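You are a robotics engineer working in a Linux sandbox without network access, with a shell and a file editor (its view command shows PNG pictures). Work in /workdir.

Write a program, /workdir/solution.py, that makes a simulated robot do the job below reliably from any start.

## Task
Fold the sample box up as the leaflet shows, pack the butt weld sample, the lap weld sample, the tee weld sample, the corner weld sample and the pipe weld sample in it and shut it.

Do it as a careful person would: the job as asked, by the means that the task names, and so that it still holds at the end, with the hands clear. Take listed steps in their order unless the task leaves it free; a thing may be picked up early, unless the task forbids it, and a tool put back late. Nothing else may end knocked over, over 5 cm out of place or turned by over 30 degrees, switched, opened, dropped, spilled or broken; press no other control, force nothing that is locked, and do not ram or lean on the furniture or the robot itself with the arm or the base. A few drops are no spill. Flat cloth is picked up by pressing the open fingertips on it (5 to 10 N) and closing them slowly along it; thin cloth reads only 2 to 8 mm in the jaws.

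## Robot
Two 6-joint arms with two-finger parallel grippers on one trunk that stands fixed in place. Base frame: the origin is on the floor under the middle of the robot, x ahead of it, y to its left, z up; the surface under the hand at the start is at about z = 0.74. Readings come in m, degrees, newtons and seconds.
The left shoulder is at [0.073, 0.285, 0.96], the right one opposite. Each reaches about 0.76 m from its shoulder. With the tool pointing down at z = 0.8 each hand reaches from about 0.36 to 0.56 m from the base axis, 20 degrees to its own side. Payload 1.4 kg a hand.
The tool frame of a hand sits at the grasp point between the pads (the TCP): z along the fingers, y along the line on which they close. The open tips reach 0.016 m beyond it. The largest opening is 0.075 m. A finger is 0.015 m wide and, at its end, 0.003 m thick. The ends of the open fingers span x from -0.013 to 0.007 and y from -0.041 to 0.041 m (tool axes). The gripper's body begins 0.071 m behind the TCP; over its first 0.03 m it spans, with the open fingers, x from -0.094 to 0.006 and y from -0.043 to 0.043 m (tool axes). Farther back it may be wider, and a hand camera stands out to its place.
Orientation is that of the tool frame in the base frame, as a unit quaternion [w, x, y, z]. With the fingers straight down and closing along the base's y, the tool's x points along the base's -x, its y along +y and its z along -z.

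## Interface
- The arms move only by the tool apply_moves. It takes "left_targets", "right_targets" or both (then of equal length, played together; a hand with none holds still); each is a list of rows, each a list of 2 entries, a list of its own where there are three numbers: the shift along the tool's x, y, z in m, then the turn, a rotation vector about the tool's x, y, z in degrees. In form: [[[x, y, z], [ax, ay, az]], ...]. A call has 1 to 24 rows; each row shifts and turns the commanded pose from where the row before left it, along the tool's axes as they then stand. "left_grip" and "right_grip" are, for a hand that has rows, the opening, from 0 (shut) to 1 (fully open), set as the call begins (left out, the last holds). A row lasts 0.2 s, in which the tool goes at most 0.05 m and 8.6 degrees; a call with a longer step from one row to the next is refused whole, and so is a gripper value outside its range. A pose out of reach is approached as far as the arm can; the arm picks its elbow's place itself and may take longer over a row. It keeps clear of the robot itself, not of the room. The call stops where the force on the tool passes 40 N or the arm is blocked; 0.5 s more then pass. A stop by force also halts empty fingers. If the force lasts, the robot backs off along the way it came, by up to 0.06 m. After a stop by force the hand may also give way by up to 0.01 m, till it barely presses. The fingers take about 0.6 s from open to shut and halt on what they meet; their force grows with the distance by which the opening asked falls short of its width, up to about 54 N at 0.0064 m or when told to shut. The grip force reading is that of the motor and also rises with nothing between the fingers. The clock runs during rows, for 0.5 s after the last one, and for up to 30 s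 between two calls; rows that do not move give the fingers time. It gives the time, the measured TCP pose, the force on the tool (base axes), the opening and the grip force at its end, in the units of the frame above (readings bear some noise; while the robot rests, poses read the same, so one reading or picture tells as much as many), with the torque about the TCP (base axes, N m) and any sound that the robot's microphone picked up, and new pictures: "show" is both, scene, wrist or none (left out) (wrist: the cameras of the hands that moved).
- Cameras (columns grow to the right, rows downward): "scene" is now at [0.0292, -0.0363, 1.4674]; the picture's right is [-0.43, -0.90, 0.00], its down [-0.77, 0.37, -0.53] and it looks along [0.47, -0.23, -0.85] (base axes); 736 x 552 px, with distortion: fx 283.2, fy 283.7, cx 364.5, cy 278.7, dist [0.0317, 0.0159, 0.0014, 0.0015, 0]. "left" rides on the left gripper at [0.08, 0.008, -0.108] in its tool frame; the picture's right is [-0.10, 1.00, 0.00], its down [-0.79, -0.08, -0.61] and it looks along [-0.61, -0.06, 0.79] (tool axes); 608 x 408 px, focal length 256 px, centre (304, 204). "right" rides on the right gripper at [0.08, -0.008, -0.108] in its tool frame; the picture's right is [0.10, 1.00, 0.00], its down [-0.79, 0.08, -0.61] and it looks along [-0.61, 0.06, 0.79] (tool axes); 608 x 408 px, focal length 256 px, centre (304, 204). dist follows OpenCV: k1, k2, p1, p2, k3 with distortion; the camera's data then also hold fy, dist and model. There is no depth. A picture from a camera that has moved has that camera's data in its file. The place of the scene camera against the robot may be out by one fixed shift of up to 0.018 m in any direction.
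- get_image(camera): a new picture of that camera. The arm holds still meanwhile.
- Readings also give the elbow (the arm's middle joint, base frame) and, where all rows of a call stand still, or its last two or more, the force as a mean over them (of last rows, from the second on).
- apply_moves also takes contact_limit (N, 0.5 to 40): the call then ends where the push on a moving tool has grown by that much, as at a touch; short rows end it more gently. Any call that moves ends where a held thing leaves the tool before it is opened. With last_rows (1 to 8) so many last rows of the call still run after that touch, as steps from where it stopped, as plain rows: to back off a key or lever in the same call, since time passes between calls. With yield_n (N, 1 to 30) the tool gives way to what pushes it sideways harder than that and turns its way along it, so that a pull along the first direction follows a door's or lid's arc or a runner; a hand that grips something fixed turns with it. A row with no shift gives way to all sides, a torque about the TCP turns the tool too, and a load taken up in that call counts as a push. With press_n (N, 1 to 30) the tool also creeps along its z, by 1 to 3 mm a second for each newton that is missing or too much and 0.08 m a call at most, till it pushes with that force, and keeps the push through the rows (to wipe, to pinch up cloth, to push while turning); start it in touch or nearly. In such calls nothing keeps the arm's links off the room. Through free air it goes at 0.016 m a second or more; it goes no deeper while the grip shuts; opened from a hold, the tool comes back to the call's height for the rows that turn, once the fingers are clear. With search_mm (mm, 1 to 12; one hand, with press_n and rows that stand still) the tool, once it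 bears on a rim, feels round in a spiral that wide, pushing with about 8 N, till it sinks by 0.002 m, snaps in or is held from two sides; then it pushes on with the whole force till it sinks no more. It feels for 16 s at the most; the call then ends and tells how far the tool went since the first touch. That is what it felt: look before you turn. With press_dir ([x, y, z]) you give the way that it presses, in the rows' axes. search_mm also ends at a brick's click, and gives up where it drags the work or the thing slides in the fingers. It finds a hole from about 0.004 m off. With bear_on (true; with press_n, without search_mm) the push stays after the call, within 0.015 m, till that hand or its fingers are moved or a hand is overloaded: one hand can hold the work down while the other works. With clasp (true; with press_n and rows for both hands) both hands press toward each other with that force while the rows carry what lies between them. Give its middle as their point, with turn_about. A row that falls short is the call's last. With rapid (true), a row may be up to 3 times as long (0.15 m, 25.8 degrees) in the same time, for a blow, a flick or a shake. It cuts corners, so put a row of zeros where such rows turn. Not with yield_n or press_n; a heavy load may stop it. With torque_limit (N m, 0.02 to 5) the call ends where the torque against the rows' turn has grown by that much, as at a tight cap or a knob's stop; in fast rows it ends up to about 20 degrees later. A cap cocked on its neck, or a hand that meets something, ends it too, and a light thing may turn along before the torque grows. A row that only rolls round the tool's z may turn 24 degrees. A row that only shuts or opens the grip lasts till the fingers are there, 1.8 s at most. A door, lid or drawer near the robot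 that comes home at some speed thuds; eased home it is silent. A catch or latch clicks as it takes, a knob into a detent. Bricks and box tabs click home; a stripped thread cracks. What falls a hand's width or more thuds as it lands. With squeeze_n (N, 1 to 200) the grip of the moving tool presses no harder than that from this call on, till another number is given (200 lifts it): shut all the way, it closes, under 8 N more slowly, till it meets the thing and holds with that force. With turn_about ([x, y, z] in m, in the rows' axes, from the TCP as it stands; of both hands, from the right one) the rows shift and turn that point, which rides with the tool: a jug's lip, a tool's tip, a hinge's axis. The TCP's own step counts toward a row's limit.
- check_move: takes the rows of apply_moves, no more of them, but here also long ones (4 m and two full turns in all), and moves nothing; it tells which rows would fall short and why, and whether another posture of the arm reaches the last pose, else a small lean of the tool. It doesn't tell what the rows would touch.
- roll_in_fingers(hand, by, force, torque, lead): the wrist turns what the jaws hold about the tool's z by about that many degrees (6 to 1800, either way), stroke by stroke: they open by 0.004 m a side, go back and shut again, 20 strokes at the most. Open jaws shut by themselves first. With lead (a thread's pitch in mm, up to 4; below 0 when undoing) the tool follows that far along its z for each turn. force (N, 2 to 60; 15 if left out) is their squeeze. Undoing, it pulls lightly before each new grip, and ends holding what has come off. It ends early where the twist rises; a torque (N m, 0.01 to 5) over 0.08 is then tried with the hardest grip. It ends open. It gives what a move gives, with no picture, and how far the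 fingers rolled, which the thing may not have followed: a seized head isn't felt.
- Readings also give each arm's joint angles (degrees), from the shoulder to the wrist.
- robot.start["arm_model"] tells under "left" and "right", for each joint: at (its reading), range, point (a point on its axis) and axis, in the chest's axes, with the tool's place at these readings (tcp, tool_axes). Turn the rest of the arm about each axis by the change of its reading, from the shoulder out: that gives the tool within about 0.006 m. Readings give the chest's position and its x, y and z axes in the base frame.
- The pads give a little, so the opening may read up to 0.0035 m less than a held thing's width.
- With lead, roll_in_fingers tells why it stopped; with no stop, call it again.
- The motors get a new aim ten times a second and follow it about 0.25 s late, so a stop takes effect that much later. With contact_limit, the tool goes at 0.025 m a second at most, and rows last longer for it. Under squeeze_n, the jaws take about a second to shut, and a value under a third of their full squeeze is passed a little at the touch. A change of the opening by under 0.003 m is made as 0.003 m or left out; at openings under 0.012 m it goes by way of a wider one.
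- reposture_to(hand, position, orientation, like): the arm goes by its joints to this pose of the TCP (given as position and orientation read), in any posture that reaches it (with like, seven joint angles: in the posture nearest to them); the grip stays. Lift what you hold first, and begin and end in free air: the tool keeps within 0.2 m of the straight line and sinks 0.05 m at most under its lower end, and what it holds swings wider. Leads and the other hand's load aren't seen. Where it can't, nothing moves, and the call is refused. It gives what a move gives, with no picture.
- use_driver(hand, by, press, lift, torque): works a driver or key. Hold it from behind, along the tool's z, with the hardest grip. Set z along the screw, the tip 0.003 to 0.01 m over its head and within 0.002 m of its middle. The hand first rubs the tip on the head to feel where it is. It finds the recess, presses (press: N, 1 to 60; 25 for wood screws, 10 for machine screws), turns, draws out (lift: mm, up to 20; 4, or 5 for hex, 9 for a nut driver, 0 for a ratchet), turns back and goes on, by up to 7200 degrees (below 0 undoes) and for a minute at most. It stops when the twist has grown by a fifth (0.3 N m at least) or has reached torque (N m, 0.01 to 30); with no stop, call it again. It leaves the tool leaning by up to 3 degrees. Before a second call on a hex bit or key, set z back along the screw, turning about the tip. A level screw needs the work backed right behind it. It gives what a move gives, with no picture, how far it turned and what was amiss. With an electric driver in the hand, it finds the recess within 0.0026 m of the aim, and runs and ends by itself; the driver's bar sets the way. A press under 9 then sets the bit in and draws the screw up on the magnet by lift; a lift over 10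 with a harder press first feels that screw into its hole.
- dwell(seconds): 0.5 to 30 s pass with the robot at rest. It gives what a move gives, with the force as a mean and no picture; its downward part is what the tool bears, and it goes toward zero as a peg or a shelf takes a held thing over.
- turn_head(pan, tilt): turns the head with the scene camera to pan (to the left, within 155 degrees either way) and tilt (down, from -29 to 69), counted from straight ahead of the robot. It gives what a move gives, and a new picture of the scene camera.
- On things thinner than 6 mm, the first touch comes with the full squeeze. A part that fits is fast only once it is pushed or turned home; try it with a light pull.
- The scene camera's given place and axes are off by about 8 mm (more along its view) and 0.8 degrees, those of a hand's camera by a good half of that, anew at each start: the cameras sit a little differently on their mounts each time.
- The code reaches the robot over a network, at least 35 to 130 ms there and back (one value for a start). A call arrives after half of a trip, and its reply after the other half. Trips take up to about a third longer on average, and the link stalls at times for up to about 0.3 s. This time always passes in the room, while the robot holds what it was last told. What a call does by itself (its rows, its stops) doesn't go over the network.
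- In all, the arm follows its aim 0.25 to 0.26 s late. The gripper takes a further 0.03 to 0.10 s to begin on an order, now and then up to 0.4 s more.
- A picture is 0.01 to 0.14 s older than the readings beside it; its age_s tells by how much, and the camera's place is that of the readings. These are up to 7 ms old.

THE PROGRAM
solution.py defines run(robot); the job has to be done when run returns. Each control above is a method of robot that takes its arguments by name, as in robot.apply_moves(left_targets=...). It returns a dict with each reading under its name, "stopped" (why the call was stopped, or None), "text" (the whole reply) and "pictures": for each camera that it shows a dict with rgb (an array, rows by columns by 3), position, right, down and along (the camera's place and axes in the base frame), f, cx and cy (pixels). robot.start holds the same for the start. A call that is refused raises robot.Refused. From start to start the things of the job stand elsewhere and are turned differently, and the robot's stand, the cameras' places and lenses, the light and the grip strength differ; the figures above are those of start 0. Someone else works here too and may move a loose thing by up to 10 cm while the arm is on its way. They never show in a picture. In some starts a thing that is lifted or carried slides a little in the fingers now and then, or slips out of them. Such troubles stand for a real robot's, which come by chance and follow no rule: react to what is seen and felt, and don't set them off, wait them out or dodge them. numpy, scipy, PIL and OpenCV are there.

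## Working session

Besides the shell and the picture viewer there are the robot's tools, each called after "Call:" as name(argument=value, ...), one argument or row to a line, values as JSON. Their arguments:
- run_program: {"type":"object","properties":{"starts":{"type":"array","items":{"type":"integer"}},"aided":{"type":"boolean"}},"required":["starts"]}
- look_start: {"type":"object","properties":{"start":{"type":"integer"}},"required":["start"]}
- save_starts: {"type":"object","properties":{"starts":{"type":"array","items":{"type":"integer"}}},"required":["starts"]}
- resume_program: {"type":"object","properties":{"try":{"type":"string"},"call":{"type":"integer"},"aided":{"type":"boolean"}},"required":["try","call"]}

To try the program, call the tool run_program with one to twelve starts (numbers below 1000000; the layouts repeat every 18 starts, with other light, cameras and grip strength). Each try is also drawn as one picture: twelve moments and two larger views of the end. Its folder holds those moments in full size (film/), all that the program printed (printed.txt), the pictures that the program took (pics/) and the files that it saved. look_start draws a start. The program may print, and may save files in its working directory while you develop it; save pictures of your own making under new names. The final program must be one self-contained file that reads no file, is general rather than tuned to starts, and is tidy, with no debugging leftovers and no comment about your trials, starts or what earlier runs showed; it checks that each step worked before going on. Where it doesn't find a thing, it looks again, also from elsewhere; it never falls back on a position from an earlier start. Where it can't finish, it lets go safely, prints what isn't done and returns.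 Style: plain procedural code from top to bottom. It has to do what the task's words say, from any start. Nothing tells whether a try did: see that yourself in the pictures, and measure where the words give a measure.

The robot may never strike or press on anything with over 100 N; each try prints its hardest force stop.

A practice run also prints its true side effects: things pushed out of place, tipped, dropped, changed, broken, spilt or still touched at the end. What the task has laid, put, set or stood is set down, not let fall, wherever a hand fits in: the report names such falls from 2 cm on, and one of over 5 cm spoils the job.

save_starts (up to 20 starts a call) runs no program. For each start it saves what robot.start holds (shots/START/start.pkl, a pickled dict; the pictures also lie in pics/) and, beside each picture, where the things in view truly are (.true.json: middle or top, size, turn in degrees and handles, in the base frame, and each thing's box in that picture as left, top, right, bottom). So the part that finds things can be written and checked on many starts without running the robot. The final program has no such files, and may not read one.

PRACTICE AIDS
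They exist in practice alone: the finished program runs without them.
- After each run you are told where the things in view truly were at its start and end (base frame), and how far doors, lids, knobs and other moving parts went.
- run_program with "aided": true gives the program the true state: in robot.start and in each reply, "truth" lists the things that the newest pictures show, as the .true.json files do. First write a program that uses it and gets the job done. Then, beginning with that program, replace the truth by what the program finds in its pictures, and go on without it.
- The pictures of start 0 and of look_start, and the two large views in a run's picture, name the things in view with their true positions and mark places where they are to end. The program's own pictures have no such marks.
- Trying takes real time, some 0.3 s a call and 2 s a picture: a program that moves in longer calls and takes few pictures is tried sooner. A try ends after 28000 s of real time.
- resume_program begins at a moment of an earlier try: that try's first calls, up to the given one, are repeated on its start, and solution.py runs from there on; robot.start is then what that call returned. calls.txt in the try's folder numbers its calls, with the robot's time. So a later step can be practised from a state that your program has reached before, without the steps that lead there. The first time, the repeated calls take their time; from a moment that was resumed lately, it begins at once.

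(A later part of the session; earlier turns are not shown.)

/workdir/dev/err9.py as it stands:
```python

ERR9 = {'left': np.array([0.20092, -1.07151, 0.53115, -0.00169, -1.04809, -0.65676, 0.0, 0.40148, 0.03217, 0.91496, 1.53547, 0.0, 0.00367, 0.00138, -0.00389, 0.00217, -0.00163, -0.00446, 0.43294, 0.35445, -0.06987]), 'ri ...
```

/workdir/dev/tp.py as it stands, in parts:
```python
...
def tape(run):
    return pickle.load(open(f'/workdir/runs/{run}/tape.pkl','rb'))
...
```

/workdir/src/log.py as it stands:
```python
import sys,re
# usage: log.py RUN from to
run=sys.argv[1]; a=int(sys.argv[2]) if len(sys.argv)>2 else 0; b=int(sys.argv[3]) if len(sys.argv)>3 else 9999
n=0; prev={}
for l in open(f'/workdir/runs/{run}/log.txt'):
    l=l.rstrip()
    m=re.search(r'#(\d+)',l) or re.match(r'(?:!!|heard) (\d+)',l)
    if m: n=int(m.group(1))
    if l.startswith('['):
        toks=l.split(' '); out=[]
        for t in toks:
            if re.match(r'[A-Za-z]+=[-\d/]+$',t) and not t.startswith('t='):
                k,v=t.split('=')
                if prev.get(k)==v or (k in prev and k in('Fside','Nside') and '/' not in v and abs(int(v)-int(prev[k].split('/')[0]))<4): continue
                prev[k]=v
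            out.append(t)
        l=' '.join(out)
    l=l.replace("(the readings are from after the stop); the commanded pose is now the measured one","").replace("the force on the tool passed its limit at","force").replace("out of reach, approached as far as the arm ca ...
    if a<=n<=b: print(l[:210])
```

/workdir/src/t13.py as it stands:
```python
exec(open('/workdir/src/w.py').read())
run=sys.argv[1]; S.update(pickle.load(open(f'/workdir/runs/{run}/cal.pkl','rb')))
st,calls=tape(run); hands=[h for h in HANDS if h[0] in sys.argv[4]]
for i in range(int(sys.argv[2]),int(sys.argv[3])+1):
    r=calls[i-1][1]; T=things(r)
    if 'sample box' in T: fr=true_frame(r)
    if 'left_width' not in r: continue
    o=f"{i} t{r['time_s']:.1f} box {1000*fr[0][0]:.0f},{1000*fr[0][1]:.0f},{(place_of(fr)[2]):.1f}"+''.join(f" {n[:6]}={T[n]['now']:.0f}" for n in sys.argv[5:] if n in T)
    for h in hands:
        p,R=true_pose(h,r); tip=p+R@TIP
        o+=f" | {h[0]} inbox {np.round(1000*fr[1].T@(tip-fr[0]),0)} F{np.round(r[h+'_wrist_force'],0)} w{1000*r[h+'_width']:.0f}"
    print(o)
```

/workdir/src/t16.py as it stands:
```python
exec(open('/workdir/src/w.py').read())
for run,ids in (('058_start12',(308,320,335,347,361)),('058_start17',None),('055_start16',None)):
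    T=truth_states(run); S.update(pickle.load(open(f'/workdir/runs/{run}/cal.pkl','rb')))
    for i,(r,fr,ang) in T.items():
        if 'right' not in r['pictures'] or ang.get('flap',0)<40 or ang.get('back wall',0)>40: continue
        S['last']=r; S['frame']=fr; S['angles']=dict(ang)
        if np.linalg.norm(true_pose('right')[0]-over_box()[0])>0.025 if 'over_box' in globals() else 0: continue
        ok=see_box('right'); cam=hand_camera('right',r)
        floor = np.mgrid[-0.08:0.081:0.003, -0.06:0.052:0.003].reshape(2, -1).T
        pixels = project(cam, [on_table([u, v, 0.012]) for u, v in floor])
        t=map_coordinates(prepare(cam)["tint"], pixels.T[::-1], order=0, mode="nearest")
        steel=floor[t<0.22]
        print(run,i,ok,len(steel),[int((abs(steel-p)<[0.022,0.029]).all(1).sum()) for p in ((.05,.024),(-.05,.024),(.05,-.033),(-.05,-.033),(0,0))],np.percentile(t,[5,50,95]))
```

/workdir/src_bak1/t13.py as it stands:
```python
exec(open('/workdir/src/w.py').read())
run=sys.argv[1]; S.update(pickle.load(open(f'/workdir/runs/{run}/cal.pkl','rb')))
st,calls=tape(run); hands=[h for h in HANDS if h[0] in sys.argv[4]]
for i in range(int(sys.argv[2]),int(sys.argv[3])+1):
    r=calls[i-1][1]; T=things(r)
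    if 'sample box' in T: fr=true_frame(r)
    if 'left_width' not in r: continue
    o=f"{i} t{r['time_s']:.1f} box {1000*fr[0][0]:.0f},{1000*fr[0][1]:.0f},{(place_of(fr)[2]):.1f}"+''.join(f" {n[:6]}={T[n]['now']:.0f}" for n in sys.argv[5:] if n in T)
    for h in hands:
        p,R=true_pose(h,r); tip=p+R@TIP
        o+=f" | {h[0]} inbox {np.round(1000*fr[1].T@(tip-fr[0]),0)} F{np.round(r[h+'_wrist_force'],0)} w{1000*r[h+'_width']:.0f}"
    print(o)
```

```bash
cd /workdir/src; python3 t13.py 061_start7 370 391 lr "back wall" lid flap; python3 t13.py 061_start5 355 376 lr "back wall" lid flap | tail -14; python3 t13.py 061_start3 0 0 l >/dev/null; python3 log.py 061_start3 | tail -4; python3 log.py 061_start11 | tail -4; python3 t16.py 061_start14
```

```text
370 t934.8 box 350,123,-2.0 back w=15 lid=-1 flap=59 | l inbox [-84. 235. 199.] F[0. 0. 0.] w26 | r inbox [ -90. -160.  168.] F[-0. -2.  0.] w44
371 t941.5 box 350,123,-2.0 lid=-1 flap=59 | l inbox [  1. 100.  95.] F[-0.  0.  0.] w0 | r inbox [ -11. -289.   40.] F[-0.  0.  1.] w0
372 t942.5 box 350,123,-2.0 lid=-1 flap=59 | l inbox [-3. 68. 73.] F[-0.  1. -0.] w0 | r inbox [  -2. -288.   37.] F[ 0. -0.  1.] w0
373 t944.0 box 350,123,-2.0 lid=-1 flap=59 | l inbox [ 0. 68. 61.] F[-0.  1.  1.] w0 | r inbox [  -2. -288.   37.] F[-0. -1.  0.] w0
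374 t945.4 box 350,123,-2.0 lid=-1 flap=59 | l inbox [ 0. 70. 57.] F[1. 0. 6.] w0 | r inbox [  -3. -288.   37.] F[-0.  0.  1.] w0
375 t949.9 box 350,123,-2.0 back w=54 lid=17 flap=59 | l inbox [-0. 70. 57.] F[2. 2. 8.] w0 | r inbox [  -5. -132.  121.] F[-1. -1. -1.] w0
376 t952.5 box 350,123,-2.0 back w=90 lid=18 | l inbox [-0. 70. 57.] F[1. 0. 9.] w0 | r inbox [ -7. -74.  79.] F[-2. -2.  0.] w72
377 t954.4 box 350,123,-2.0 back w=90 lid=37 flap=59 | l inbox [-0. 70. 57.] F[1. 1. 8.] w0 | r inbox [ -3. -56.  73.] F[-1. -2.  1.] w72
378 t955.8 box 350,123,-2.0 back w=90 lid=37 | l inbox [  7. 117.  78.] F[-1. -1.  0.] w0 | r inbox [ -3. -55.  73.] F[-2. -3.  1.] w72
379 t958.9 box 350,123,-2.0 back w=90 lid=59 flap=59 | l inbox [  0.  91. 120.] F[2. 0. 0.] w0 | r inbox [ -3. -48.  62.] F[-1. -1.  2.] w72
380 t960.7 box 350,123,-2.0 back w=90 lid=59 flap=59 | l inbox [  0.  79. 114.] F[0. 0. 1.] w0 | r inbox [ -3. -48.  62.] F[-1. -3.  3.] w72
381 t962.6 box 350,123,-2.0 back w=90 lid=60 flap=76 | l inbox [ -1.  67. 103.] F[-1.  2.  1.] w0 | r inbox [ -3. -48.  62.] F[-1. -2.  3.] w72
382 t964.4 box 350,123,-2.0 back w=87 lid=65 flap=95 | l inbox [-1. 58. 91.] F[0. 2. 2.] w0 | r inbox [ -3. -49.  60.] F[-1. -3.  2.] w72
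383 t966.7 box 350,123,-2.0 back w=85 lid=70 flap=103 | l inbox [-0. 57. 71.] F[0. 3. 1.] w0 | r inbox [ -3. -50.  58.] F[-1. -1.  2.] w72
384 t968.5 box 350,123,-2.0 back w=86 lid=81 flap=99 | l inbox [-1. 60. 67.] F[ 1.  4. -0.] w0 | r inbox [ -3. -47.  48.] F[-2. -3.  6.] w72
385 t971.2 box 349,123,-2.0 back w=87 lid=84 flap=93 | l inbox [ 3. 52. 91.] F[-1.  0. -0.] w0 | r inbox [ -2. -46.  46.] F[-0. -2.  4.] w72
386 t973.8 box 349,123,-2.0 back w=88 lid=92 flap=87 | l inbox [-1. 55. 57.] F[1. 0. 3.] w0 | r inbox [ -7. -49.  40.] F[-1. -1.  1.] w72
387 t978.5 box 349,123,-2.0 back w=88 lid=93 flap=87 | l inbox [-1. 55. 56.] F[-0.  0.  2.] w0 | r inbox [ -7. -49.  40.] F[-1. -1.  0.] w72
388 t980.3 box 349,123,-2.0 back w=88 lid=93 flap=87 | l inbox [  6.  52. 107.] F[-0. -0. -1.] w0 | r inbox [ -1. -73.  88.] F[ 1.  2. -0.] w72
389 t983.6 box 349,123,-2.0 lid=93 flap=87 | l inbox [-82. 231. 200.] F[-1. -0.  0.] w0 | r inbox [ -64. -451.  192.] F[ 0. -1. -1.] w72
390 t988.2 box 349,123,-2.0 lid=93 flap=87 | l inbox [-84. 233. 201.] F[ 0.  0. -1.] w0 | r inbox [ -65. -455.  194.] F[ 1.  0. -1.] w72
391 t991.5 box 349,123,-2.0 back w=88 lid=93 | l inbox [-84. 233. 201.] F[ 1. -2. -1.] w0 | r inbox [ -88. -160.  166.] F[-1. -2. -0.] w72
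363 t884.2 box 345,132,-4.0 back w=89 lid=40 flap=59 | l inbox [  2. 106.  78.] F[-2. -1. -0.] w0 | r inbox [-11. -59.  74.] F[-2. -2.  1.] w72
364 t887.2 box 345,132,-4.0 back w=90 lid=59 flap=59 | l inbox [ -0.  82. 121.] F[1. 1. 0.] w0 | r inbox [-10. -51.  64.] F[-1. -2.  4.] w72
365 t889.0 box 345,132,-4.0 back w=90 lid=59 flap=59 | l inbox [ -1.  69. 114.] F[0. 0. 0.] w0 | r inbox [-10. -51.  64.] F[-1. -2.  4.] w72
366 t890.8 box 345,132,-4.0 back w=90 lid=59 flap=86 | l inbox [ -2.  58. 103.] F[0. 4. 2.] w0 | r inbox [-10. -51.  63.] F[-2. -4.  3.] w72
367 t892.5 box 345,132,-4.0 back w=86 lid=68 flap=102 | l inbox [-2. 49. 90.] F[1. 4. 1.] w0 | r inbox [-10. -53.  60.] F[-2. -4.  2.] w72
368 t894.7 box 345,132,-4.0 back w=86 lid=74 flap=110 | l inbox [-2. 49. 72.] F[0. 3. 2.] w0 | r inbox [-12. -54.  56.] F[-2.  0.  1.] w72
369 t896.5 box 345,132,-4.0 back w=90 lid=72 flap=117 | l inbox [-1. 50. 68.] F[ 0.  3. -2.] w0 | r inbox [-12. -52.  53.] F[-1. -5.  7.] w72
370 t899.1 box 345,132,-4.0 back w=90 lid=77 flap=98 | l inbox [ 1. 41. 95.] F[0. 1. 1.] w0 | r inbox [-12. -50.  49.] F[-1. -3.  4.] w72
371 t901.7 box 345,132,-4.0 back w=90 lid=89 flap=91 | l inbox [-2. 44. 58.] F[-0.  0.  2.] w0 | r inbox [-14. -54.  40.] F[-1. -2.  1.] w72
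372 t906.2 box 345,132,-4.0 back w=90 lid=90 flap=91 | l inbox [-2. 44. 57.] F[1. 0. 2.] w0 | r inbox [-14. -53.  40.] F[-1. -2.  0.] w72
373 t908.0 box 345,132,-4.0 back w=90 lid=90 flap=90 | l inbox [  2.  42. 107.] F[-1.  1. -0.] w0 | r inbox [ -7. -77.  88.] F[ 0.  0. -1.] w72
374 t911.2 box 345,132,-4.0 lid=90 flap=90 | l inbox [-86. 215. 197.] F[-1.  0. -2.] w0 | r inbox [ -41. -461.  195.] F[ 0. -0. -1.] w72
375 t915.8 box 345,132,-4.0 lid=90 flap=90 | l inbox [-88. 217. 198.] F[ 0.  1. -1.] w0 | r inbox [ -43. -465.  197.] F[-1.  0. -0.] w72
376 t919.0 box 345,132,-4.0 back w=90 lid=90 | l inbox [-88. 218. 199.] F[ 0.  0. -1.] w0 | r inbox [ -92. -165.  174.] F[-1. -2. -0.] w72
  contents 5 None
[r ok 210/0.47] #390 t=966 box=(342,125,-1.7) err=(-9,-6,0.3) backW=12 Fside=85/89
[r ok 98/0.31] #411 t=1021 box=(340,117,3.3) err=(-11,-17,4.3) backW=89 lid=91/95 flap=86 Fside=91 Fbe=79/90 Nbe=83/90
The box is folded, packed and shut.
[r ok 89/0.37] #385 t=960 box=(340,111,-1.5) err=(-1,-11,0.5) backW=18/90 lid=41/93 Fside=86/89
[r ok 115/0.38] #386 t=965 box=(339,125,-0.4) err=(-2,3,1.6) backW=88 lid=95 flap=86
[r ok 127/0.40] #406 t=1017 box=(338,125,-1.2) err=(-3,3,0.8) backW=90 lid=94 Fside=86/90
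The box is folded, packed and shut.
058_start12 308 True 73 [0, 5, 0, 0, 0] [0.3631 0.4533 0.495 ]
058_start12 320 True 189 [189, 0, 0, 0, 0] [-0.0189  0.4453  0.4928]
058_start12 335 True 379 [191, 170, 0, 0, 0] [-0.0199  0.4388  0.4844]
058_start12 347 True 556 [187, 166, 172, 0, 0] [-0.0521  0.4381  0.4964]
058_start12 361 True 756 [194, 177, 169, 185, 0] [-0.0568  0.4353  0.5167]
058_start17 341 True 17 [0, 4, 0, 0, 0] [0.425  0.447  0.4811]
058_start17 353 True 224 [204, 0, 0, 0, 0] [0.0478 0.4401 0.4788]
058_start17 365 True 392 [206, 162, 0, 0, 0] [0.0415 0.4376 0.4801]
058_start17 382 True 488 [210, 159, 93, 0, 0] [-0.0259  0.4338  0.5022]
058_start17 396 True 652 [210, 198, 95, 126, 0] [-0.0575  0.4251  0.5079]
055_start16 345 True 0 [0, 0, 0, 0, 0] [0.4188 0.4418 0.4864]
055_start16 357 True 168 [101, 13, 0, 0, 0] [0.1302 0.4401 0.4865]
055_start16 370 True 293 [108, 155, 0, 0, 0] [-0.0371  0.4305  0.4887]
055_start16 383 True 484 [122, 156, 157, 0, 0] [-0.062   0.4244  0.5027]
055_start16 398 True 699 [126, 177, 153, 157, 0] [-0.0634  0.4208  0.5103]
```

```bash
cd /workdir/src; cat > /tmp/m.py <<'EOF'
import cv2,sys,numpy as np
ims=[cv2.imread(p) for p in sys.argv[1:]]
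h=min(i.shape[0] for i in ims); ims=[cv2.resize(i,(int(i.shape[1]*h/i.shape[0]),h)) for i in ims]
if len(ims)%2: ims.append(np.zeros_like(ims[0]))
w=max(i.shape[1] for i in ims); ims=[np.pad(i,((0,0),(0,w-i.shape[1]),(0,0))) for i in ims]
out=np.vstack([np.hstack(ims[k:k+2]) for k in range(0,len(ims),2)])
k=min(1,1500/out.shape[1]); cv2.imwrite('/workdir/v/a.png',cv2.resize(out,None,fx=k,fy=k,interpolation=cv2.INTER_AREA))
EOF
cp /tmp/m.py mont.py; python3 mont.py ../runs/061_start14/film/0[0245]_*.png; python3 - <<'EOF'
import sys; sys.path.insert(0,'/workdir/dev')
from tp import tape
st,calls=tape('061_start14'); last=None
for i,(n,r) in enumerate([('s',st)]+calls):
    if isinstance(r,dict):
        for t in r.get('truth',[]):
            if 'cloth' in t['name']:
                c=[round(1000*x) for x in t['centre']]
                if last is None or max(abs(a-b) for a,b in zip(c,last))>2: print(i,round(r['time_s']),c,t.get('size'),t.get('yaw')); last=c
EOF
python3 log.py 061_start14 | head -32
```

```text
21 72 [610, -22, 758] None None
173 446 [584, -23, 754] None None
215 559 [487, 138, 756] None None
218 570 [498, 131, 755] None None
335 848 [512, 128, 755] None None
[cal] #30 t=103 box=(353,145,14.8) err=(-4,-0,-0.2)
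  samples edge -0.429 butt(277,-287,0,y138,q0.97)~9 lap(277,-194,0,y132,q0.96)~9 corner(348,-190,0,y60,q0.82)~9 tee(663,-291,0,y90,q0.80)~11 lap(528,-299,10,y102,q0.59)~pip8
  pick #40 lap(279,-193,0,y132,q1.01)~5 {'heading': 312.0, 'tilt': 20.0, 'short': 0.0, 'width': 0.0356}
  down #45 [ 0.369 -0.282  0.74 ] 362 20
  pick #50 corner(348,-192,0,y60,q0.79)~6 {'heading': 420.0, 'tilt': 20.0, 'short': 0.0, 'width': 0.0272}
  down #55 [ 0.453 -0.246  0.75 ] 370 20
[l ok 357/0.96] #66 t=194 box=(299,139,2.7) err=(-4,1,-0.3) Fwing=0
  dragged to [0.303 0.14  0.   ]
[l ok 304/0.80] #67 t=197 box=(299,139,3.0) err=(-4,1,0.0)
[l ok 351/0.86] #74 t=212 box=(297,138,3.0) err=(-4,0,0.0)
[l ok 302/0.83] #75 t=214 box=(298,138,2.9) err=(-3,0,-0.1)
[l ok 343/0.87] #82 t=230 box=(295,138,3.2) err=(-5,1,0.2) Fside=3
[l ok 300/0.84] #83 t=232 box=(296,138,3.0) err=(-4,1,0.0)
[l ok 332/0.85] #90 t=248 box=(293,137,3.3) err=(-5,0,0.3)
[l ok 290/0.82] #91 t=250 box=(294,137,3.2) err=(-4,0,0.2)
[l ok 308/0.83] #98 t=266 box=(284,135,3.7) err=(-4,0,-0.3) Fside=21
[l ok 266/0.81] #99 t=269 box=(283,133,3.4) err=(-5,-2,-0.6)
[l ok 288/0.78] #106 t=284 box=(273,133,4.4) err=(-5,1,0.4) Fside=35
[l ok 350/0.95] #118 t=309 box=(300,143,1.0) err=(-4,0,-0.0) Fside=37/34
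  dragged to [0.303 0.14  0.   ]
[l ok 269/0.76] #119 t=312 box=(300,143,1.2) err=(-4,0,0.2)
[l ok 243/0.73] #131 t=340 box=(359,142,0.4) err=(-4,1,0.4) Fside=81/85 Ffe=0/-8 Fbe=0/-8
[l ok 263/0.87] #132 t=344 box=(361,142,0.2) err=(-2,1,0.2) Fside=86 Nside=7/1
[l ok 296/0.87] #139 t=359 box=(358,143,0.3) err=(-4,2,0.3) Nside=22/15
[l ok 270/0.87] #140 t=361 box=(358,142,0.2) err=(-4,1,0.2) Nside=20/15
[l ok 290/0.86] #147 t=376 box=(363,143,-0.7) err=(-3,1,-0.7) Nside=36
[l ok 260/0.84] #148 t=379 box=(363,144,-0.6) err=(-3,2,-0.6)
[l ok 252/0.72] #157 t=399 box=(338,125,-0.6) err=(-2,1,-0.6) Nside=70
[r ok 134/0.54] #159 t=408 box=(336,124,-0.4) err=(-4,-0,-0.4)
[r ok 112/0.50] #168 t=428 box=(333,133,-0.7) err=(-5,-4,-0.7) Fside=82 Nside=85/82
[l ok 205/0.63] #172 t=440 box=(335,137,-0.7) err=(-4,0,-0.5)
[l ok 186/0.69] #181 t=466 box=(337,138,-0.1) err=(-2,1,0.1) Fbe=80
```

View /workdir/v/a.png

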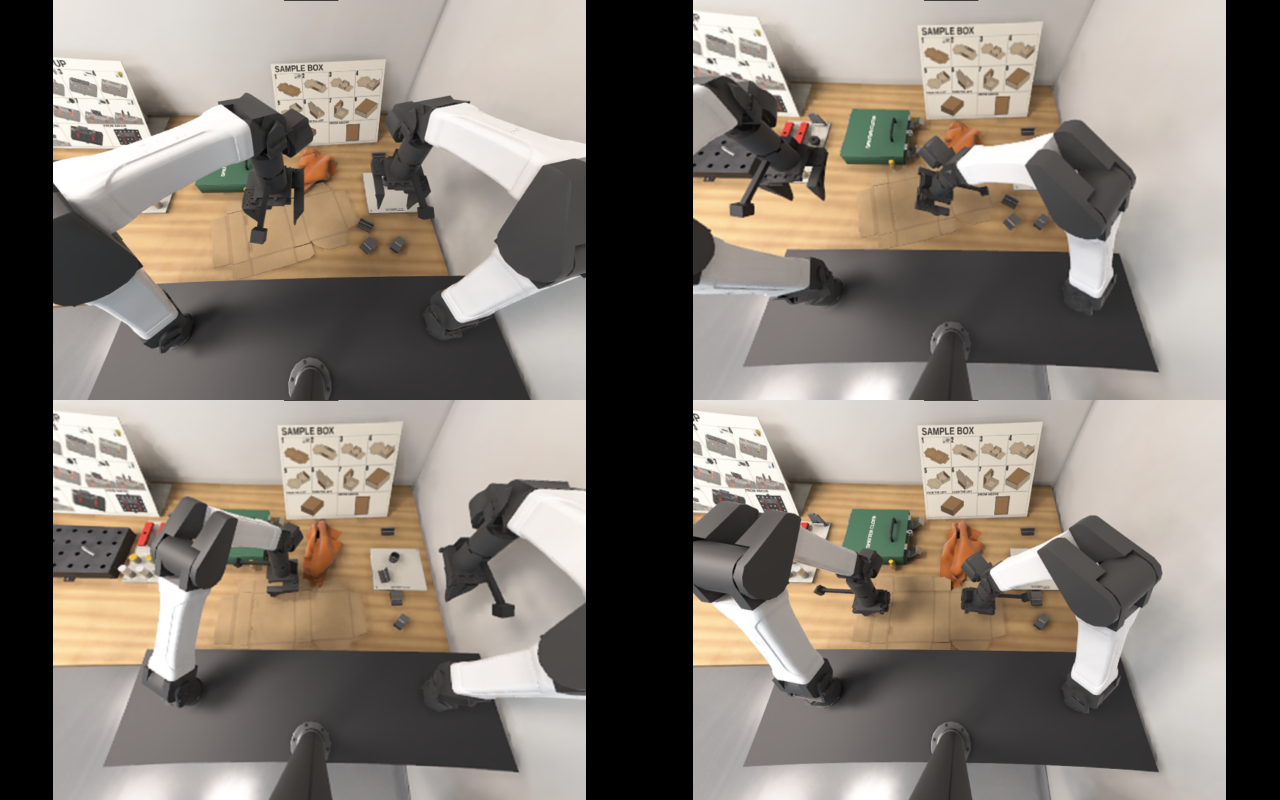

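```bash
cd /workdir/src; python3 - <<'EOF'
import sys; sys.path.insert(0,'/workdir/dev')
from tp import tape
st,calls=tape('061_start14'); last=None
print([(i+1,list(r['pictures'])) for i,(n,r) in enumerate(calls) if isinstance(r,dict) and r.get('pictures') and 100<i<240])
for i,(n,r) in enumerate([('s',st)]+calls):
    if isinstance(r,dict):
        for t in r.get('truth',[]):
            if 'cloth' in t['name'] and (i<70 or 160<i<222): print(i,[round(1000*x) for x in t['centre']],end='; ')
EOF
python3 log.py 061_start14 | sed -n 32,42p; python3 mont.py ../runs/061_start14/film/0[6789]_*.png
```

```text
[(106, ['left']), (110, ['scene']), (112, ['scene']), (114, ['scene']), (118, ['left']), (119, ['left']), (131, ['left']), (132, ['left']), (139, ['left']), (140, ['left']), (147, ['left']), (148, ['left']), (157, ['left']), (159, ['right']), (168, ['right']), (172, ['left']), (181, ['left']), (190, ['left']), (199, ['left']), (208, ['left']), (221, ['left'])]
21 [610, -22, 758]; 22 [610, -22, 758]; 35 [610, -22, 758]; 51 [610, -22, 758]; 52 [610, -22, 758]; 53 [610, -22, 758]; 54 [610, -22, 758]; 173 [584, -23, 754]; 174 [584, -23, 754]; 175 [584, -23, 754]; 176 [584, -23, 754]; 215 [487, 138, 756]; 216 [487, 138, 756]; 217 [487, 136, 754]; 218 [498, 131, 755]; 219 [500, 131, 755]; 220 [499, 131, 755]; 221 [499, 131, 755]; [l ok 186/0.69] #181 t=466 box=(337,138,-0.1) err=(-2,1,0.1) Fbe=80
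[l ok 282/0.65] #190 t=490 box=(336,138,-0.4) err=(-3,1,-0.2) Nbe=84
[l ok 183/0.71] #199 t=515 box=(336,139,-0.3) err=(-4,1,-0.1) Fside=86 Ffe=84
[l ok 274/0.67] #208 t=540 box=(336,137,-0.3) err=(-4,-1,-0.1) Nfe=88/84
[l ok 141/0.63] #221 t=576 box=(343,139,-0.5) err=(-6,1,-0.5) frontW=41 Nfe=88/83
[l ok 189/0.51] #246 t=624 box=(343,138,0.0) err=(-5,-1,1.0) frontW=89 top=70 innerW=108 Ffe=84/90 Nside=89 Nfe=88
heard 251 click, click
[l ok 220/0.60] #254 t=640 box=(346,136,0.0) err=(-3,-0,0.0) top=80 innerW=100
[r ok 231/0.57] #265 t=670 box=(355,138,-7.9) err=(-3,-1,0.1) backW=27 Fside=85/89
[r ok 190/0.58] #275 t=698 box=(357,141,-8.5) err=(-1,-0,-0.5) backW=25 Fside=89 Fwing=88
[r ok 188/0.45] #278 t=705 box=(367,139,5.1) err=(-5,-0,1.1) backW=23 Fside=84/89
```

View /workdir/v/a.png

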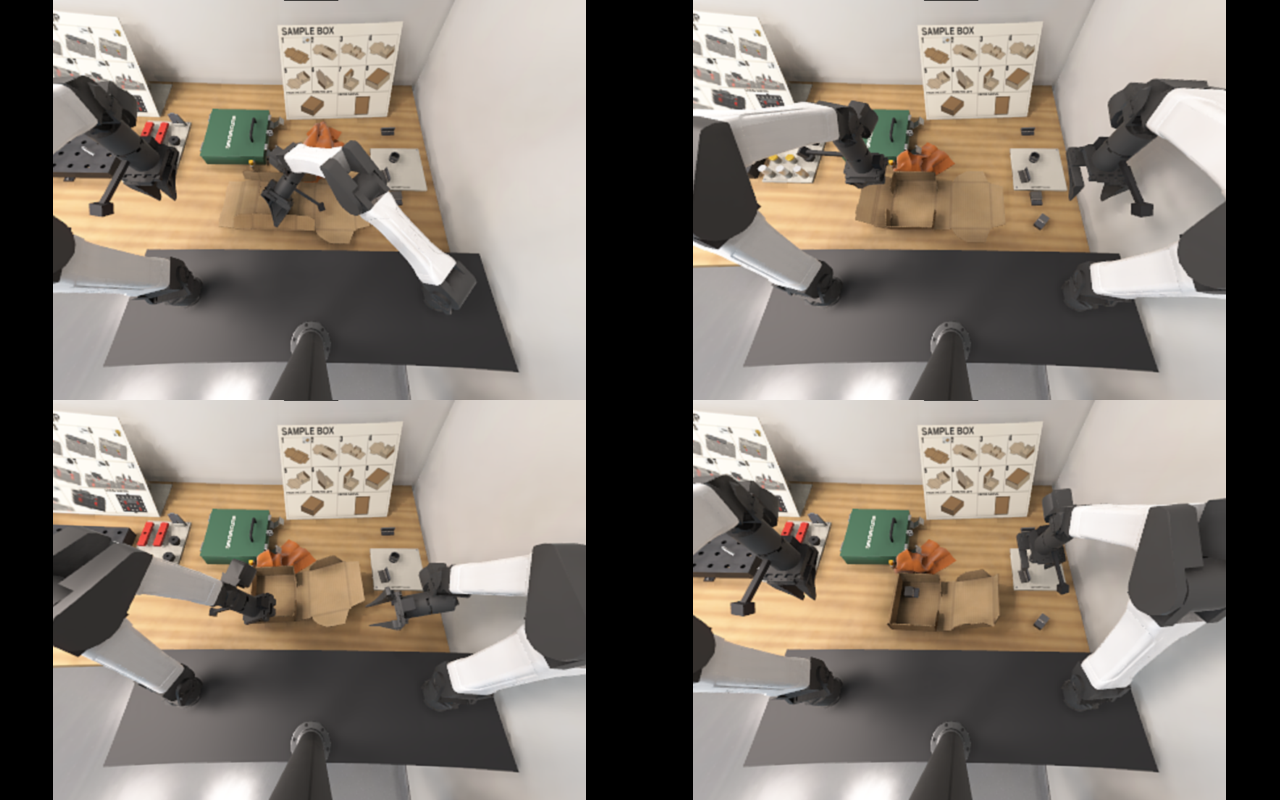

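```bash
cd /workdir/src; cat d_see.py | sed -n 1,60p; grep -n "def map_ground" -A32 f_samples.py; cat g_pick.py
```

```text
# The cut edges of each panel on the flat blank (mm), with the card to their left.
CUTS = {
    "front wall": [[(92.2, 76), (92.2, 126)], [(-92.2, 126), (-92.2, 76)]],
    "back wall": [[(92.2, -126), (92.2, -76)], [(-92.2, -76), (-92.2, -126)]],
    "inner wall": [[(88, 137), (88, 181)], [(-88, 181), (-88, 137)], [(30, 183), (-30, 183)], [(65, 185.2), (36, 185.2)], [(-36, 185.2), (-65, 185.2)]],
    "flap": [[(-82, -269), (-70, -309.3), (70, -309.3), (82, -269)]]}
for name, (parent, point, out, corners) in PANELS.items():
    if name.startswith(("far", "near")):
        line = corners[1:3] if "side" in name else corners + corners[:1] if "ear" in name[4:] else corners
        line = line[1:] if "ear" in name[4:] else line
        CUTS[name] = [line if cv2.contourArea(np.float32(corners), True) > 0 else line[::-1]]
SLOTS = [[(35, 66.4), (66, 66.4)], [(-35, 66.4), (-66, 66.4)]]
CUT, FOLD, SLOT, RIM, BAND = range(5)


def list_marks():
    """Points every 6 mm along all cuts, creases and slots: their panel, place, way across the line, and kind."""
    lines = [(name, line, CUT) for name in CUTS for line in CUTS[name]] + [("base", line, SLOT) for line in SLOTS]
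    for name, (parent, point, out, corners) in PANELS.items():
        if parent:
            lines.append((name, [c for c in corners if abs(np.dot(np.subtract(c, point), out)) < 0.1], FOLD))
    marks = []
    for name, line, kind in lines:
        line = np.column_stack([np.array(line) / 1000, np.full(len(line), CARD / 2)])
        for a, b in zip(line, line[1:]):
            n = max(1, int(np.linalg.norm(b - a) / 0.006))
            marks += [(list(PANELS).index(name), a + (b - a) * s, np.cross(unit(b - a), UP), kind) for s in (np.arange(n) + 0.5) / n]
    return [np.array(column) for column in zip(*marks)]


MARK_PANEL, MARK_POINT, MARK_ACROSS, MARK_KIND = list_marks()
PARENT = np.array([list(PANELS).index(parent or "base") for parent, *_ in PANELS.values()])


def stance(frame, angles):
    """Turn and shift of every panel in the base frame."""
    R, t = (np.array(column) for column in zip(*(folded(name, angles) for name in PANELS)))
    return frame[1] @ R, frame[0] + t @ frame[1].T


def placed(panels, panel, points):
    return np.einsum("nij,nj->ni", panels[0][panel], points) + panels[1][panel]


def marks_in_view(eye, frame, angles):
    """The marks that no panel hides from the eye: panel, place on the flat blank, way along, look, and width (m)."""
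    R, t = panels = stance(frame, angles)
    P = placed(panels, MARK_PANEL, MARK_POINT)
    sight = eye - P
    e = sight / np.linalg.norm(sight, axis=1)[:, None]
    across, face, parent_face = np.einsum("nij,nj->ni", R[MARK_PANEL], MARK_ACROSS), R[MARK_PANEL, :, 2], R[PARENT[MARK_PANEL], :, 2]
    inner, facing = (face * e).sum(1), (across * e).sum(1)
    bend = np.array([angles.get(name, 0) for name in PANELS])[MARK_PANEL]
    look = np.select([(MARK_KIND == CUT) & (facing < 0.2), (MARK_KIND == FOLD) & (abs(bend) < 25)], [RIM, BAND], MARK_KIND)
    seen = np.where((look == BAND) | (look == SLOT), inner > 0.25, True)
    seen &= (look != BAND) | ~np.isin(MARK_PANEL, [list(PANELS).index(n) for n in ("wall top", "inner wall")])
    for k, (_, _, _, corners) in enumerate(PANELS.values()):
        start, way = (P - t[k]) @ R[k], sight @ R[k]
78:def map_ground(cam):
79-    """Note where this picture shows wood or card and where the light plate, and how far the table reaches to the right."""
80-    warm = (cam["tint"] > 0.33) & (cam["tint"] < 0.8)
81-    light = (cam["tint"] < 0.2) & (cam["rgb"][..., 0] > 0.65 * np.median(cam["rgb"][..., 0][warm]))
82-    S["wood"] |= from_above(cam, warm.astype(np.uint8)) > 0
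83-    S["plate"] |= from_above(cam, light.astype(np.uint8), TABLE + PLATE) > 0
84-    band = S["wood"][round((0.2 - CORNER[0]) / CELL):round((0.7 - CORNER[0]) / CELL)]
85-    S["table_edge"] = CORNER[1] + CELL * np.argmax(band.sum(0) > 25)
86-
87-
88-def leaning(tip, heading, tilt, back=0):
89-    """An aim with the jaws closing level, the fingers leaning toward heading and their lowest corner at tip."""
90-    ahead = np.array([cd(heading), sd(heading), 0])
91-    R = axes(ahead * sd(tilt) - UP * cd(tilt), -ahead)
92-    return np.asarray(tip) - R @ (TIP + [0.005, 0, back]), R
93-
94-
95-def sweep_for_samples(heading):
96-    """Look over the table with the right hand's camera, going outward along heading. Gives the samples, the clearest first."""
97-    cams = []
98-    for reach, height, tilt in ((0.22, 0.98, 0), (0.32, 0.96, 7), (0.44, 0.94, 16), (0.54, 0.93, 28)):
99-        tip = [0.06 + max(reach * cd(heading), 0.2), -0.3 + reach * sd(heading), height]
100-        r = go(right=leaning(tip, heading, tilt), grips={"right": 1}, show="wrist", rest=3)
101-        prepare(r["pictures"]["right"])
102-        cams.append(hand_camera("right", r))
103-        map_ground(cams[-1])
104-    found = []
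105-    for sample in sorted((sample for cam in cams for sample in spot_samples(cam)), key=lambda sample: -sample["quality"]):
106-        if all(apart(sample["foot"], other["foot"]) > 0.035 for other in found):
107-            found.append(sample)
108-    return found
109-
110-


def hand_balls(pose, opening):
    """Centres and radii of balls that stand for the right hand and its wrist; the first fifty are the fingers."""
    slices = ((0.014, -0.009, 0.003), (0.002, -0.023, 0.006), (-0.014, -0.039, 0.01), (-0.034, -0.058, 0.016), (-0.056, -0.082, 0.026))
    balls = [(x, side * (opening + thick) / 2, z, thick / 2) for z, front, thick in slices for x in np.linspace(front, 0.005 - thick / 2, 5) for side in (-1, 1)]
    balls += [(x, y, -0.087, 0.016) for x in np.linspace(-0.08, -0.008, 4) for y in np.linspace(-0.033, 0.033, 4)]
    balls = np.array(balls + [(0.08, -0.008, -0.108, 0.022), (0.04, -0.005, -0.108, 0.01), (-0.044, 0, -0.125, 0.04), (-0.044, 0, -0.165, 0.04)])
    centres, q = pose[0] + balls[:, :3] @ pose[1].T, joints_for("right", *pose)
    pitch = q[1:4].sum() - 90
    motor = centres[-1] + 0.055 * np.array([sd(pitch) * cd(q[0]), sd(pitch) * sd(q[0]), cd(pitch)])
    return np.vstack([centres, motor]), np.r_[balls[:, 3], 0.042]


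def box_points(frame, angles):
    """Points all over the box's panels."""
    points = []
    for name in PANELS:
        corners = outline(name, angles)
        rim = np.concatenate([np.linspace(a, b, int(np.linalg.norm(b - a) / 0.012) + 2) for a, b in zip(corners, np.roll(corners, 1, 0))])
        points += [rim, rim[::2] * 0.66 + corners.mean(0) * 0.34, rim[::4] * 0.3 + corners.mean(0) * 0.7]
    return frame[0] + np.concatenate(points) @ frame[1].T


def obstacles(near, spare):
    """Balls that stand for the raised parts of the box near a place and for all loose samples but one."""
    points = box_points(S["frame"], S["angles"])
    balls = [(*p, 0.003) for p in points if p[2] > TABLE + 0.012 and apart(p, near) < 0.25]
    balls += [(*(other["foot"] + [s * cd(other["yaw"]), s * sd(other["yaw"]), 0.008]), 0.021)
              for other in S["samples"] if other is not spare for s in (-0.011, 0.011)]
    return np.array(balls + [(0, 0, 0, 0)])


def wall_gap(pose, opening):
    """How far the right hand stays from the wall along the table's right edge."""
    centres, radii = hand_balls(pose, opening)
    return (centres[:, 1] - radii).min() - S["table_edge"] + 0.012


def clearance(pose, opening, balls):
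    """How far the right hand stays from these balls, the table, the robot's platform and, on its way in too, the wall."""
    centres, radii = hand_balls(pose, opening)
    x, _, z = centres.T
    return min((cdist(centres, balls[:, :3]) - radii[:, None] - balls[:, 3]).min(), (z - radii)[50:].min() - TABLE,
               (np.maximum(x - 0.16, z - 0.865) - radii).min(), wall_gap(pose, opening) - max(0, 0.03 * pose[1][1, 2]))


def bearing(point):
    return np.degrees(np.arctan2(point[1] + 0.3, point[0] - 0.06))


def tip_on(foot, heading, tilt, short=0):
    """Where the fingers' lowest corner goes so that the pads lie about the middle of a sample."""
    return foot - (0.011 - 0.00024 * tilt + short) * np.array([cd(heading), sd(heading), 0])


def plan_grip(sample, liked=None, spare=None):
    """The best way to take a sample: heading, tilt, how far short of its middle, the opening, and what speaks against it."""
    balls, plans = obstacles(sample["foot"], spare or sample), []
    for heading in sample["yaw"] + np.arange(0, 360, 10):
        askew = 0 if sample["kind"] == "pipe" else abs((heading - sample["yaw"] + 90) % 180 - 90)
        opening = 0.058 if askew < 15 else 0.073
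        for tilt, short in ((4, 0), (12, 0), (20, 0), (28, 0), (35, 0), (41, 0), (45, 0), (45, 0.01), (47, 0.018), (47, 0.026)):
            pose = leaning(tip_on(sample["foot"], heading, tilt, short), heading, tilt)
            room = margin("right", *pose)
            if room > 1 and margin("right", pose[0] - 0.07 * pose[1][:, 2], pose[1]) > 1:
                cost = abs(tilt - 20) / 50 + min(askew / 20, 1 + (90 - askew) / 20) + 50 * short + max(0, 10 - room) / 15
                cost += 200 * max(0, 0.01 - clearance(pose, opening, balls)) + abs((heading - bearing(sample["foot"]) + 180) % 360 - 180) / 400
                cost += sum(0.4 + 0.8 * (cd(heading - tried) > cd(25)) for foot, tried in S["misses"] if apart(foot, sample["foot"]) < 0.025)
                plans.append((heading, tilt, short, opening, cost + (0 if liked is None else 0.3 * (1 - cd(heading - liked)))))
    return min(plans, key=lambda plan: plan[-1], default=(bearing(sample["foot"]), 47, 0.026, 0.073, 100))


def travel(goal, height=0.9):
    """Aims that take the right hand up to height, across and over to goal."""
    (p, R, _), (q, Q) = S["aim"]["right"], goal[:2]
    p, q = np.r_[p[:2], max(p[2], height)], np.r_[q[:2], max(q[2], height)]
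    halfway = chain("right", (joints_for("right", p, R) + joints_for("right", q, Q)) / 2)[1]
    return [(p, R), ((p + q) / 2, halfway), (q, Q), goal]


def look_at(sample, heading, tilt):
    """Hover over a sample and measure it anew."""
    tip = tip_on(sample["foot"], heading, tilt)
    for extra in range(0, 60, 5):
        pose = leaning(tip + 0.02 * UP, heading, min(tilt + extra, 50), 0.07 + max(0, tilt + extra - 50) / 300)
        if margin("right", *pose) > 3:
            break
    pose[0][1] += max(0, 0.012 - wall_gap(pose, 0.075))
    near = apart(pose[0], S["aim"]["right"][0]) < 0.12 and sample["foot"][1] < S["frame"][0][1] - 0.38
    r = go(right=pose if near else travel(pose), grips={"right": 1}, show="wrist", rest=3)
    prepare(r["pictures"]["right"])
    seen = fit_sample(hand_camera("right", r), sample["foot"], 0.028)
    if seen["quality"] < 0.4:
        S["misses"].append((sample["foot"], heading))
        raise RuntimeError("it is not where it was seen")
    sample.update(seen)


def pick(sample):
    """Take a sample and lift it a little."""
    heading, tilt, *_ = plan_grip(sample)
    for _ in range(4):
        before, liked = sample["foot"], heading
        look_at(sample, heading, tilt)
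        heading, tilt, short, opening, _ = plan_grip(sample, liked)
        if apart(before, sample["foot"]) < 0.006 and cd(heading - liked) > cd(25):
            break
    tip = tip_on(sample["foot"], heading, tilt, short)
    S["misses"].append((sample["foot"], heading))
    go(right=leaning(tip + 0.012 * UP, heading, tilt, 0.03), grips={"right": opening / 0.075}, step=0.025, rest=1)
    go(right=[leaning(tip + 0.01 * UP, heading, tilt), leaning(tip - 0.002 * UP, heading, tilt)], step=0.005)
    if tip_of("right")[2] > tip[2] + 0.013:
        raise RuntimeError("the fingers landed on something")
    width = shut("right", leaning(tip - 0.001 * UP, heading, tilt), 45)
    S["hold"] = dict(foot=sample["foot"], heading=heading, tilt=tilt, short=short, width=width)
    go(right=leaning(tip + 0.025 * UP, heading, tilt), step=0.01)
    check_hold()
    S["misses"].pop()


def holding():
    return S["hold"] is not None and S["last"]["right_width"] > 0.0015


def check_hold():
    if not holding():
        raise RuntimeError("the fingers are empty")


def set_down(foot, heading, tilt, height):
    """Carry what the right hand holds at this height to foot, set it down and let go."""
    tip = tip_on(np.asarray(foot), heading, tilt, S["hold"]["short"])
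    go(right=travel(leaning(tip + (height - tip[2]) * UP, heading, tilt), height), step=0.03, rest=0)
    go(right=leaning(tip + 0.012 * UP, heading, tilt), step=0.015, rest=1)
    check_hold()
    go(right=leaning(tip - 0.002 * UP, heading, tilt), step=0.005)
    S["hold"] = None
    go(right=leaning(tip, heading, tilt), grips={"right": min(1, (S["last"]["right_width"] + 0.011) / 0.075)}, rest=3)
    go(right=[leaning(tip + 0.03 * UP, heading, tilt), leaning(tip + 0.085 * UP, heading, tilt)], step=0.02, rest=0)


def distance_to(mask):
    return CELL * cv2.distanceTransform((~mask).astype(np.uint8), cv2.DIST_L2, 5)


def room_from_blank(places):
    """For each cell of the table, how far it is from the flat blank at any of these places."""
    swept = np.zeros(CELLS, np.uint8)
    for origin, B in map(frame_of, places):
        for name in PANELS:
            cv2.fillPoly(swept, [np.int32(((origin + outline(name, {}) @ B.T)[:, :2] - CORNER)[:, ::-1] / CELL)], 1)
    return distance_to(swept > 0)


def cell_of(point):
    return tuple(np.round((np.asarray(point)[:2] - CORNER) / CELL).astype(int))


def free_spot(sample, room):
    """A level place near the right arm that is clear of the blank, the wall and the other samples."""
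    x, y = CORNER[:, None, None] + CELL * np.indices(CELLS)
    wood, plate = (distance_to(cv2.morphologyEx(S[key].astype(np.uint8), cv2.MORPH_CLOSE, np.ones((5, 5))) == 0) for key in ("wood", "plate"))
    crowd = np.min([np.hypot(x - other["foot"][0], y - other["foot"][1]) for other in S["samples"] if other is not sample] + [np.ones(CELLS)], axis=0)
    lacks = (0.034 - np.maximum(wood, plate), 0.056 - room, 0.072 - crowd, S["table_edge"] + 0.055 - y, 0.27 - x, np.hypot(x - 0.06, y + 0.3) - 0.52)
    cost = 30 * np.maximum(lacks, 0).sum(0) + 0.3 * np.hypot(x - sample["foot"][0], y - sample["foot"][1]) - np.minimum(crowd, 0.1)
    cell = np.unravel_index(cost.argmin(), CELLS)
    return np.array([x[cell], y[cell], TABLE + PLATE * (plate[cell] > wood[cell])])


def set_aside(sample, room):
    """Put the held sample down on a free spot, lying so that it is easy to take again."""
    foot, hold = free_spot(sample, room), S["hold"]
    heading, tilt, *_ = plan_grip(dict(sample, foot=foot, kind="pipe"), spare=sample)
    set_down(foot, heading, max(tilt, min(hold["tilt"], 35) - 8), 0.79)
    sample.update(foot=foot, yaw=sample["yaw"] + heading - hold["heading"])
```

```bash
cd /workdir/src; grep -n "def prepare" -A18 d_see.py; grep -n "def from_above" -B4 -A14 [a-n]_*.py | cut -d- -f3- ; grep -n "def scene_camera" -A14 [a-n]_*.py| cut -d- -f3-; python3 - <<'EOF'
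exec(open('/workdir/src/w.py').read())
import glob
best={}
for f in sorted(glob.glob('/workdir/runs/0[56]*_start*/cal.pkl')):
    run=f.split('/')[-2]; best[int(run.split('start')[1])%18]=run
print(best)
EOF
```

```text
72:def prepare(picture):
73-    """Add the picture's log brightness, its tint (0 for grey, 0.42 for card, 0.53 for wood) and a mask of all other things."""
74-    if "log" not in picture:
75-        rgb = cv2.GaussianBlur(picture["rgb"].astype(np.float32), (0, 0), 0.8) + 4
76-        tint = np.log(rgb[..., 0] / rgb[..., 2])
77-        tint -= np.median(tint[tint < 0.33])
78-        other = cv2.morphologyEx(((tint < 0.22) | (tint > 0.9)).astype(np.uint8), cv2.MORPH_OPEN, np.ones((7, 7)))
79-        picture.update(log=np.log(picture["rgb"].astype(np.float32).mean(2) + 8), tint=tint, hidden=cv2.dilate(other, np.ones((5, 5))).astype(np.float32))
80-    return picture
81-
82-
83-def likeness(look, slope, curve):
84-    """How much a slope and a curvature of the log brightness resemble a mark of this look; below zero where they don't."""
85-    dark, edge = np.maximum(curve, 0), abs(slope)
86-    return np.select([look == CUT, look == SLOT, look == BAND, look == RIM],
87-                     [2 * np.tanh(dark / 0.1) - 0.5, 2 * np.tanh(dark / 0.1) - 0.5, np.tanh(curve / 0.02) - 0.2, np.tanh((edge / 0.03) ** 2) - 0.3],
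88-                     0.5 * np.tanh((edge / 0.03) ** 2) - 0.2)
89-
90-

CELL, CORNER, CELLS = 0.003, np.array([-0.15, -0.9]), (400, 540)


d_see.py:202:def from_above(cam, image, z=TABLE):
    """The image laid out on a level plane: rows along x, columns along y."""
    cells = CORNER + CELL * np.indices(CELLS).reshape(2, -1).T
    pixels = project(cam, np.column_stack([cells, np.full(len(cells), z)])).reshape(*CELLS, 2).astype(np.float32)
    return cv2.remap(image, pixels, None, cv2.INTER_LINEAR)


def silhouette(eye, frame, angles):
    """What the box hides of the table from the eye, as a square of cells about the box's origin."""
    mask = np.zeros((241, 241), np.float32)
    for name in PANELS:
        P = frame[0] + outline(name, angles) @ frame[1].T
        P = eye + (P - eye) * (eye[2] - TABLE) / (eye[2] - P[:, 2:])
        cv2.fillPoly(mask, [np.int32(16 * (120 + (P - frame[0])[:, 1::-1] / CELL))], 1, shift=4)
    return mask
e_calibrate.py:59:def scene_camera():
    """A picture of the scene camera, with its place corrected."""
    cam, (R, t) = prepare(ask("get_image", camera="scene")["pictures"]["scene"]), S["scene_fix"]
    return dict(cam, position=R @ cam["position"] + t, **{key: R @ cam[key] for key in ("right", "down", "along")})


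def box_in_scene(cam, loose=1.0):
    """The box's frame as the scene camera sees it, or None; loose scales how far the camera's height and tilt may be out."""
    frame = slide_to_fit(cam, search_table(cam, S["angles"]), S["angles"], 0.009, 2)
    frame = refine(cam, frame, S["angles"], [0.02, 0.02, 0.012 * loose, 0.8 * loose, 0.8 * loose, 2], [], (0.005, 0.003, 0.002))[0]
    return frame if agreement(cam, frame, S["angles"])[1] > 0.3 else None


def survey(hand, guess):
    """View the flat blank from many postures, fitting the arm's errors on the way. Gives the replies that showed it well."""
{9: '057_start9', 16: '055_start16', 0: '061_start0', 1: '061_start1', 10: '059_start10', 12: '058_start12', 13: '058_start13', 14: '061_start14', 17: '058_start17', 2: '061_start2', 4: '061_start4', 6: '061_start6', 7: '061_start7', 8: '061_start8', 3: '061_start3', 11: '061_start11', 15: '061_start15', 5: '061_start5'}
```

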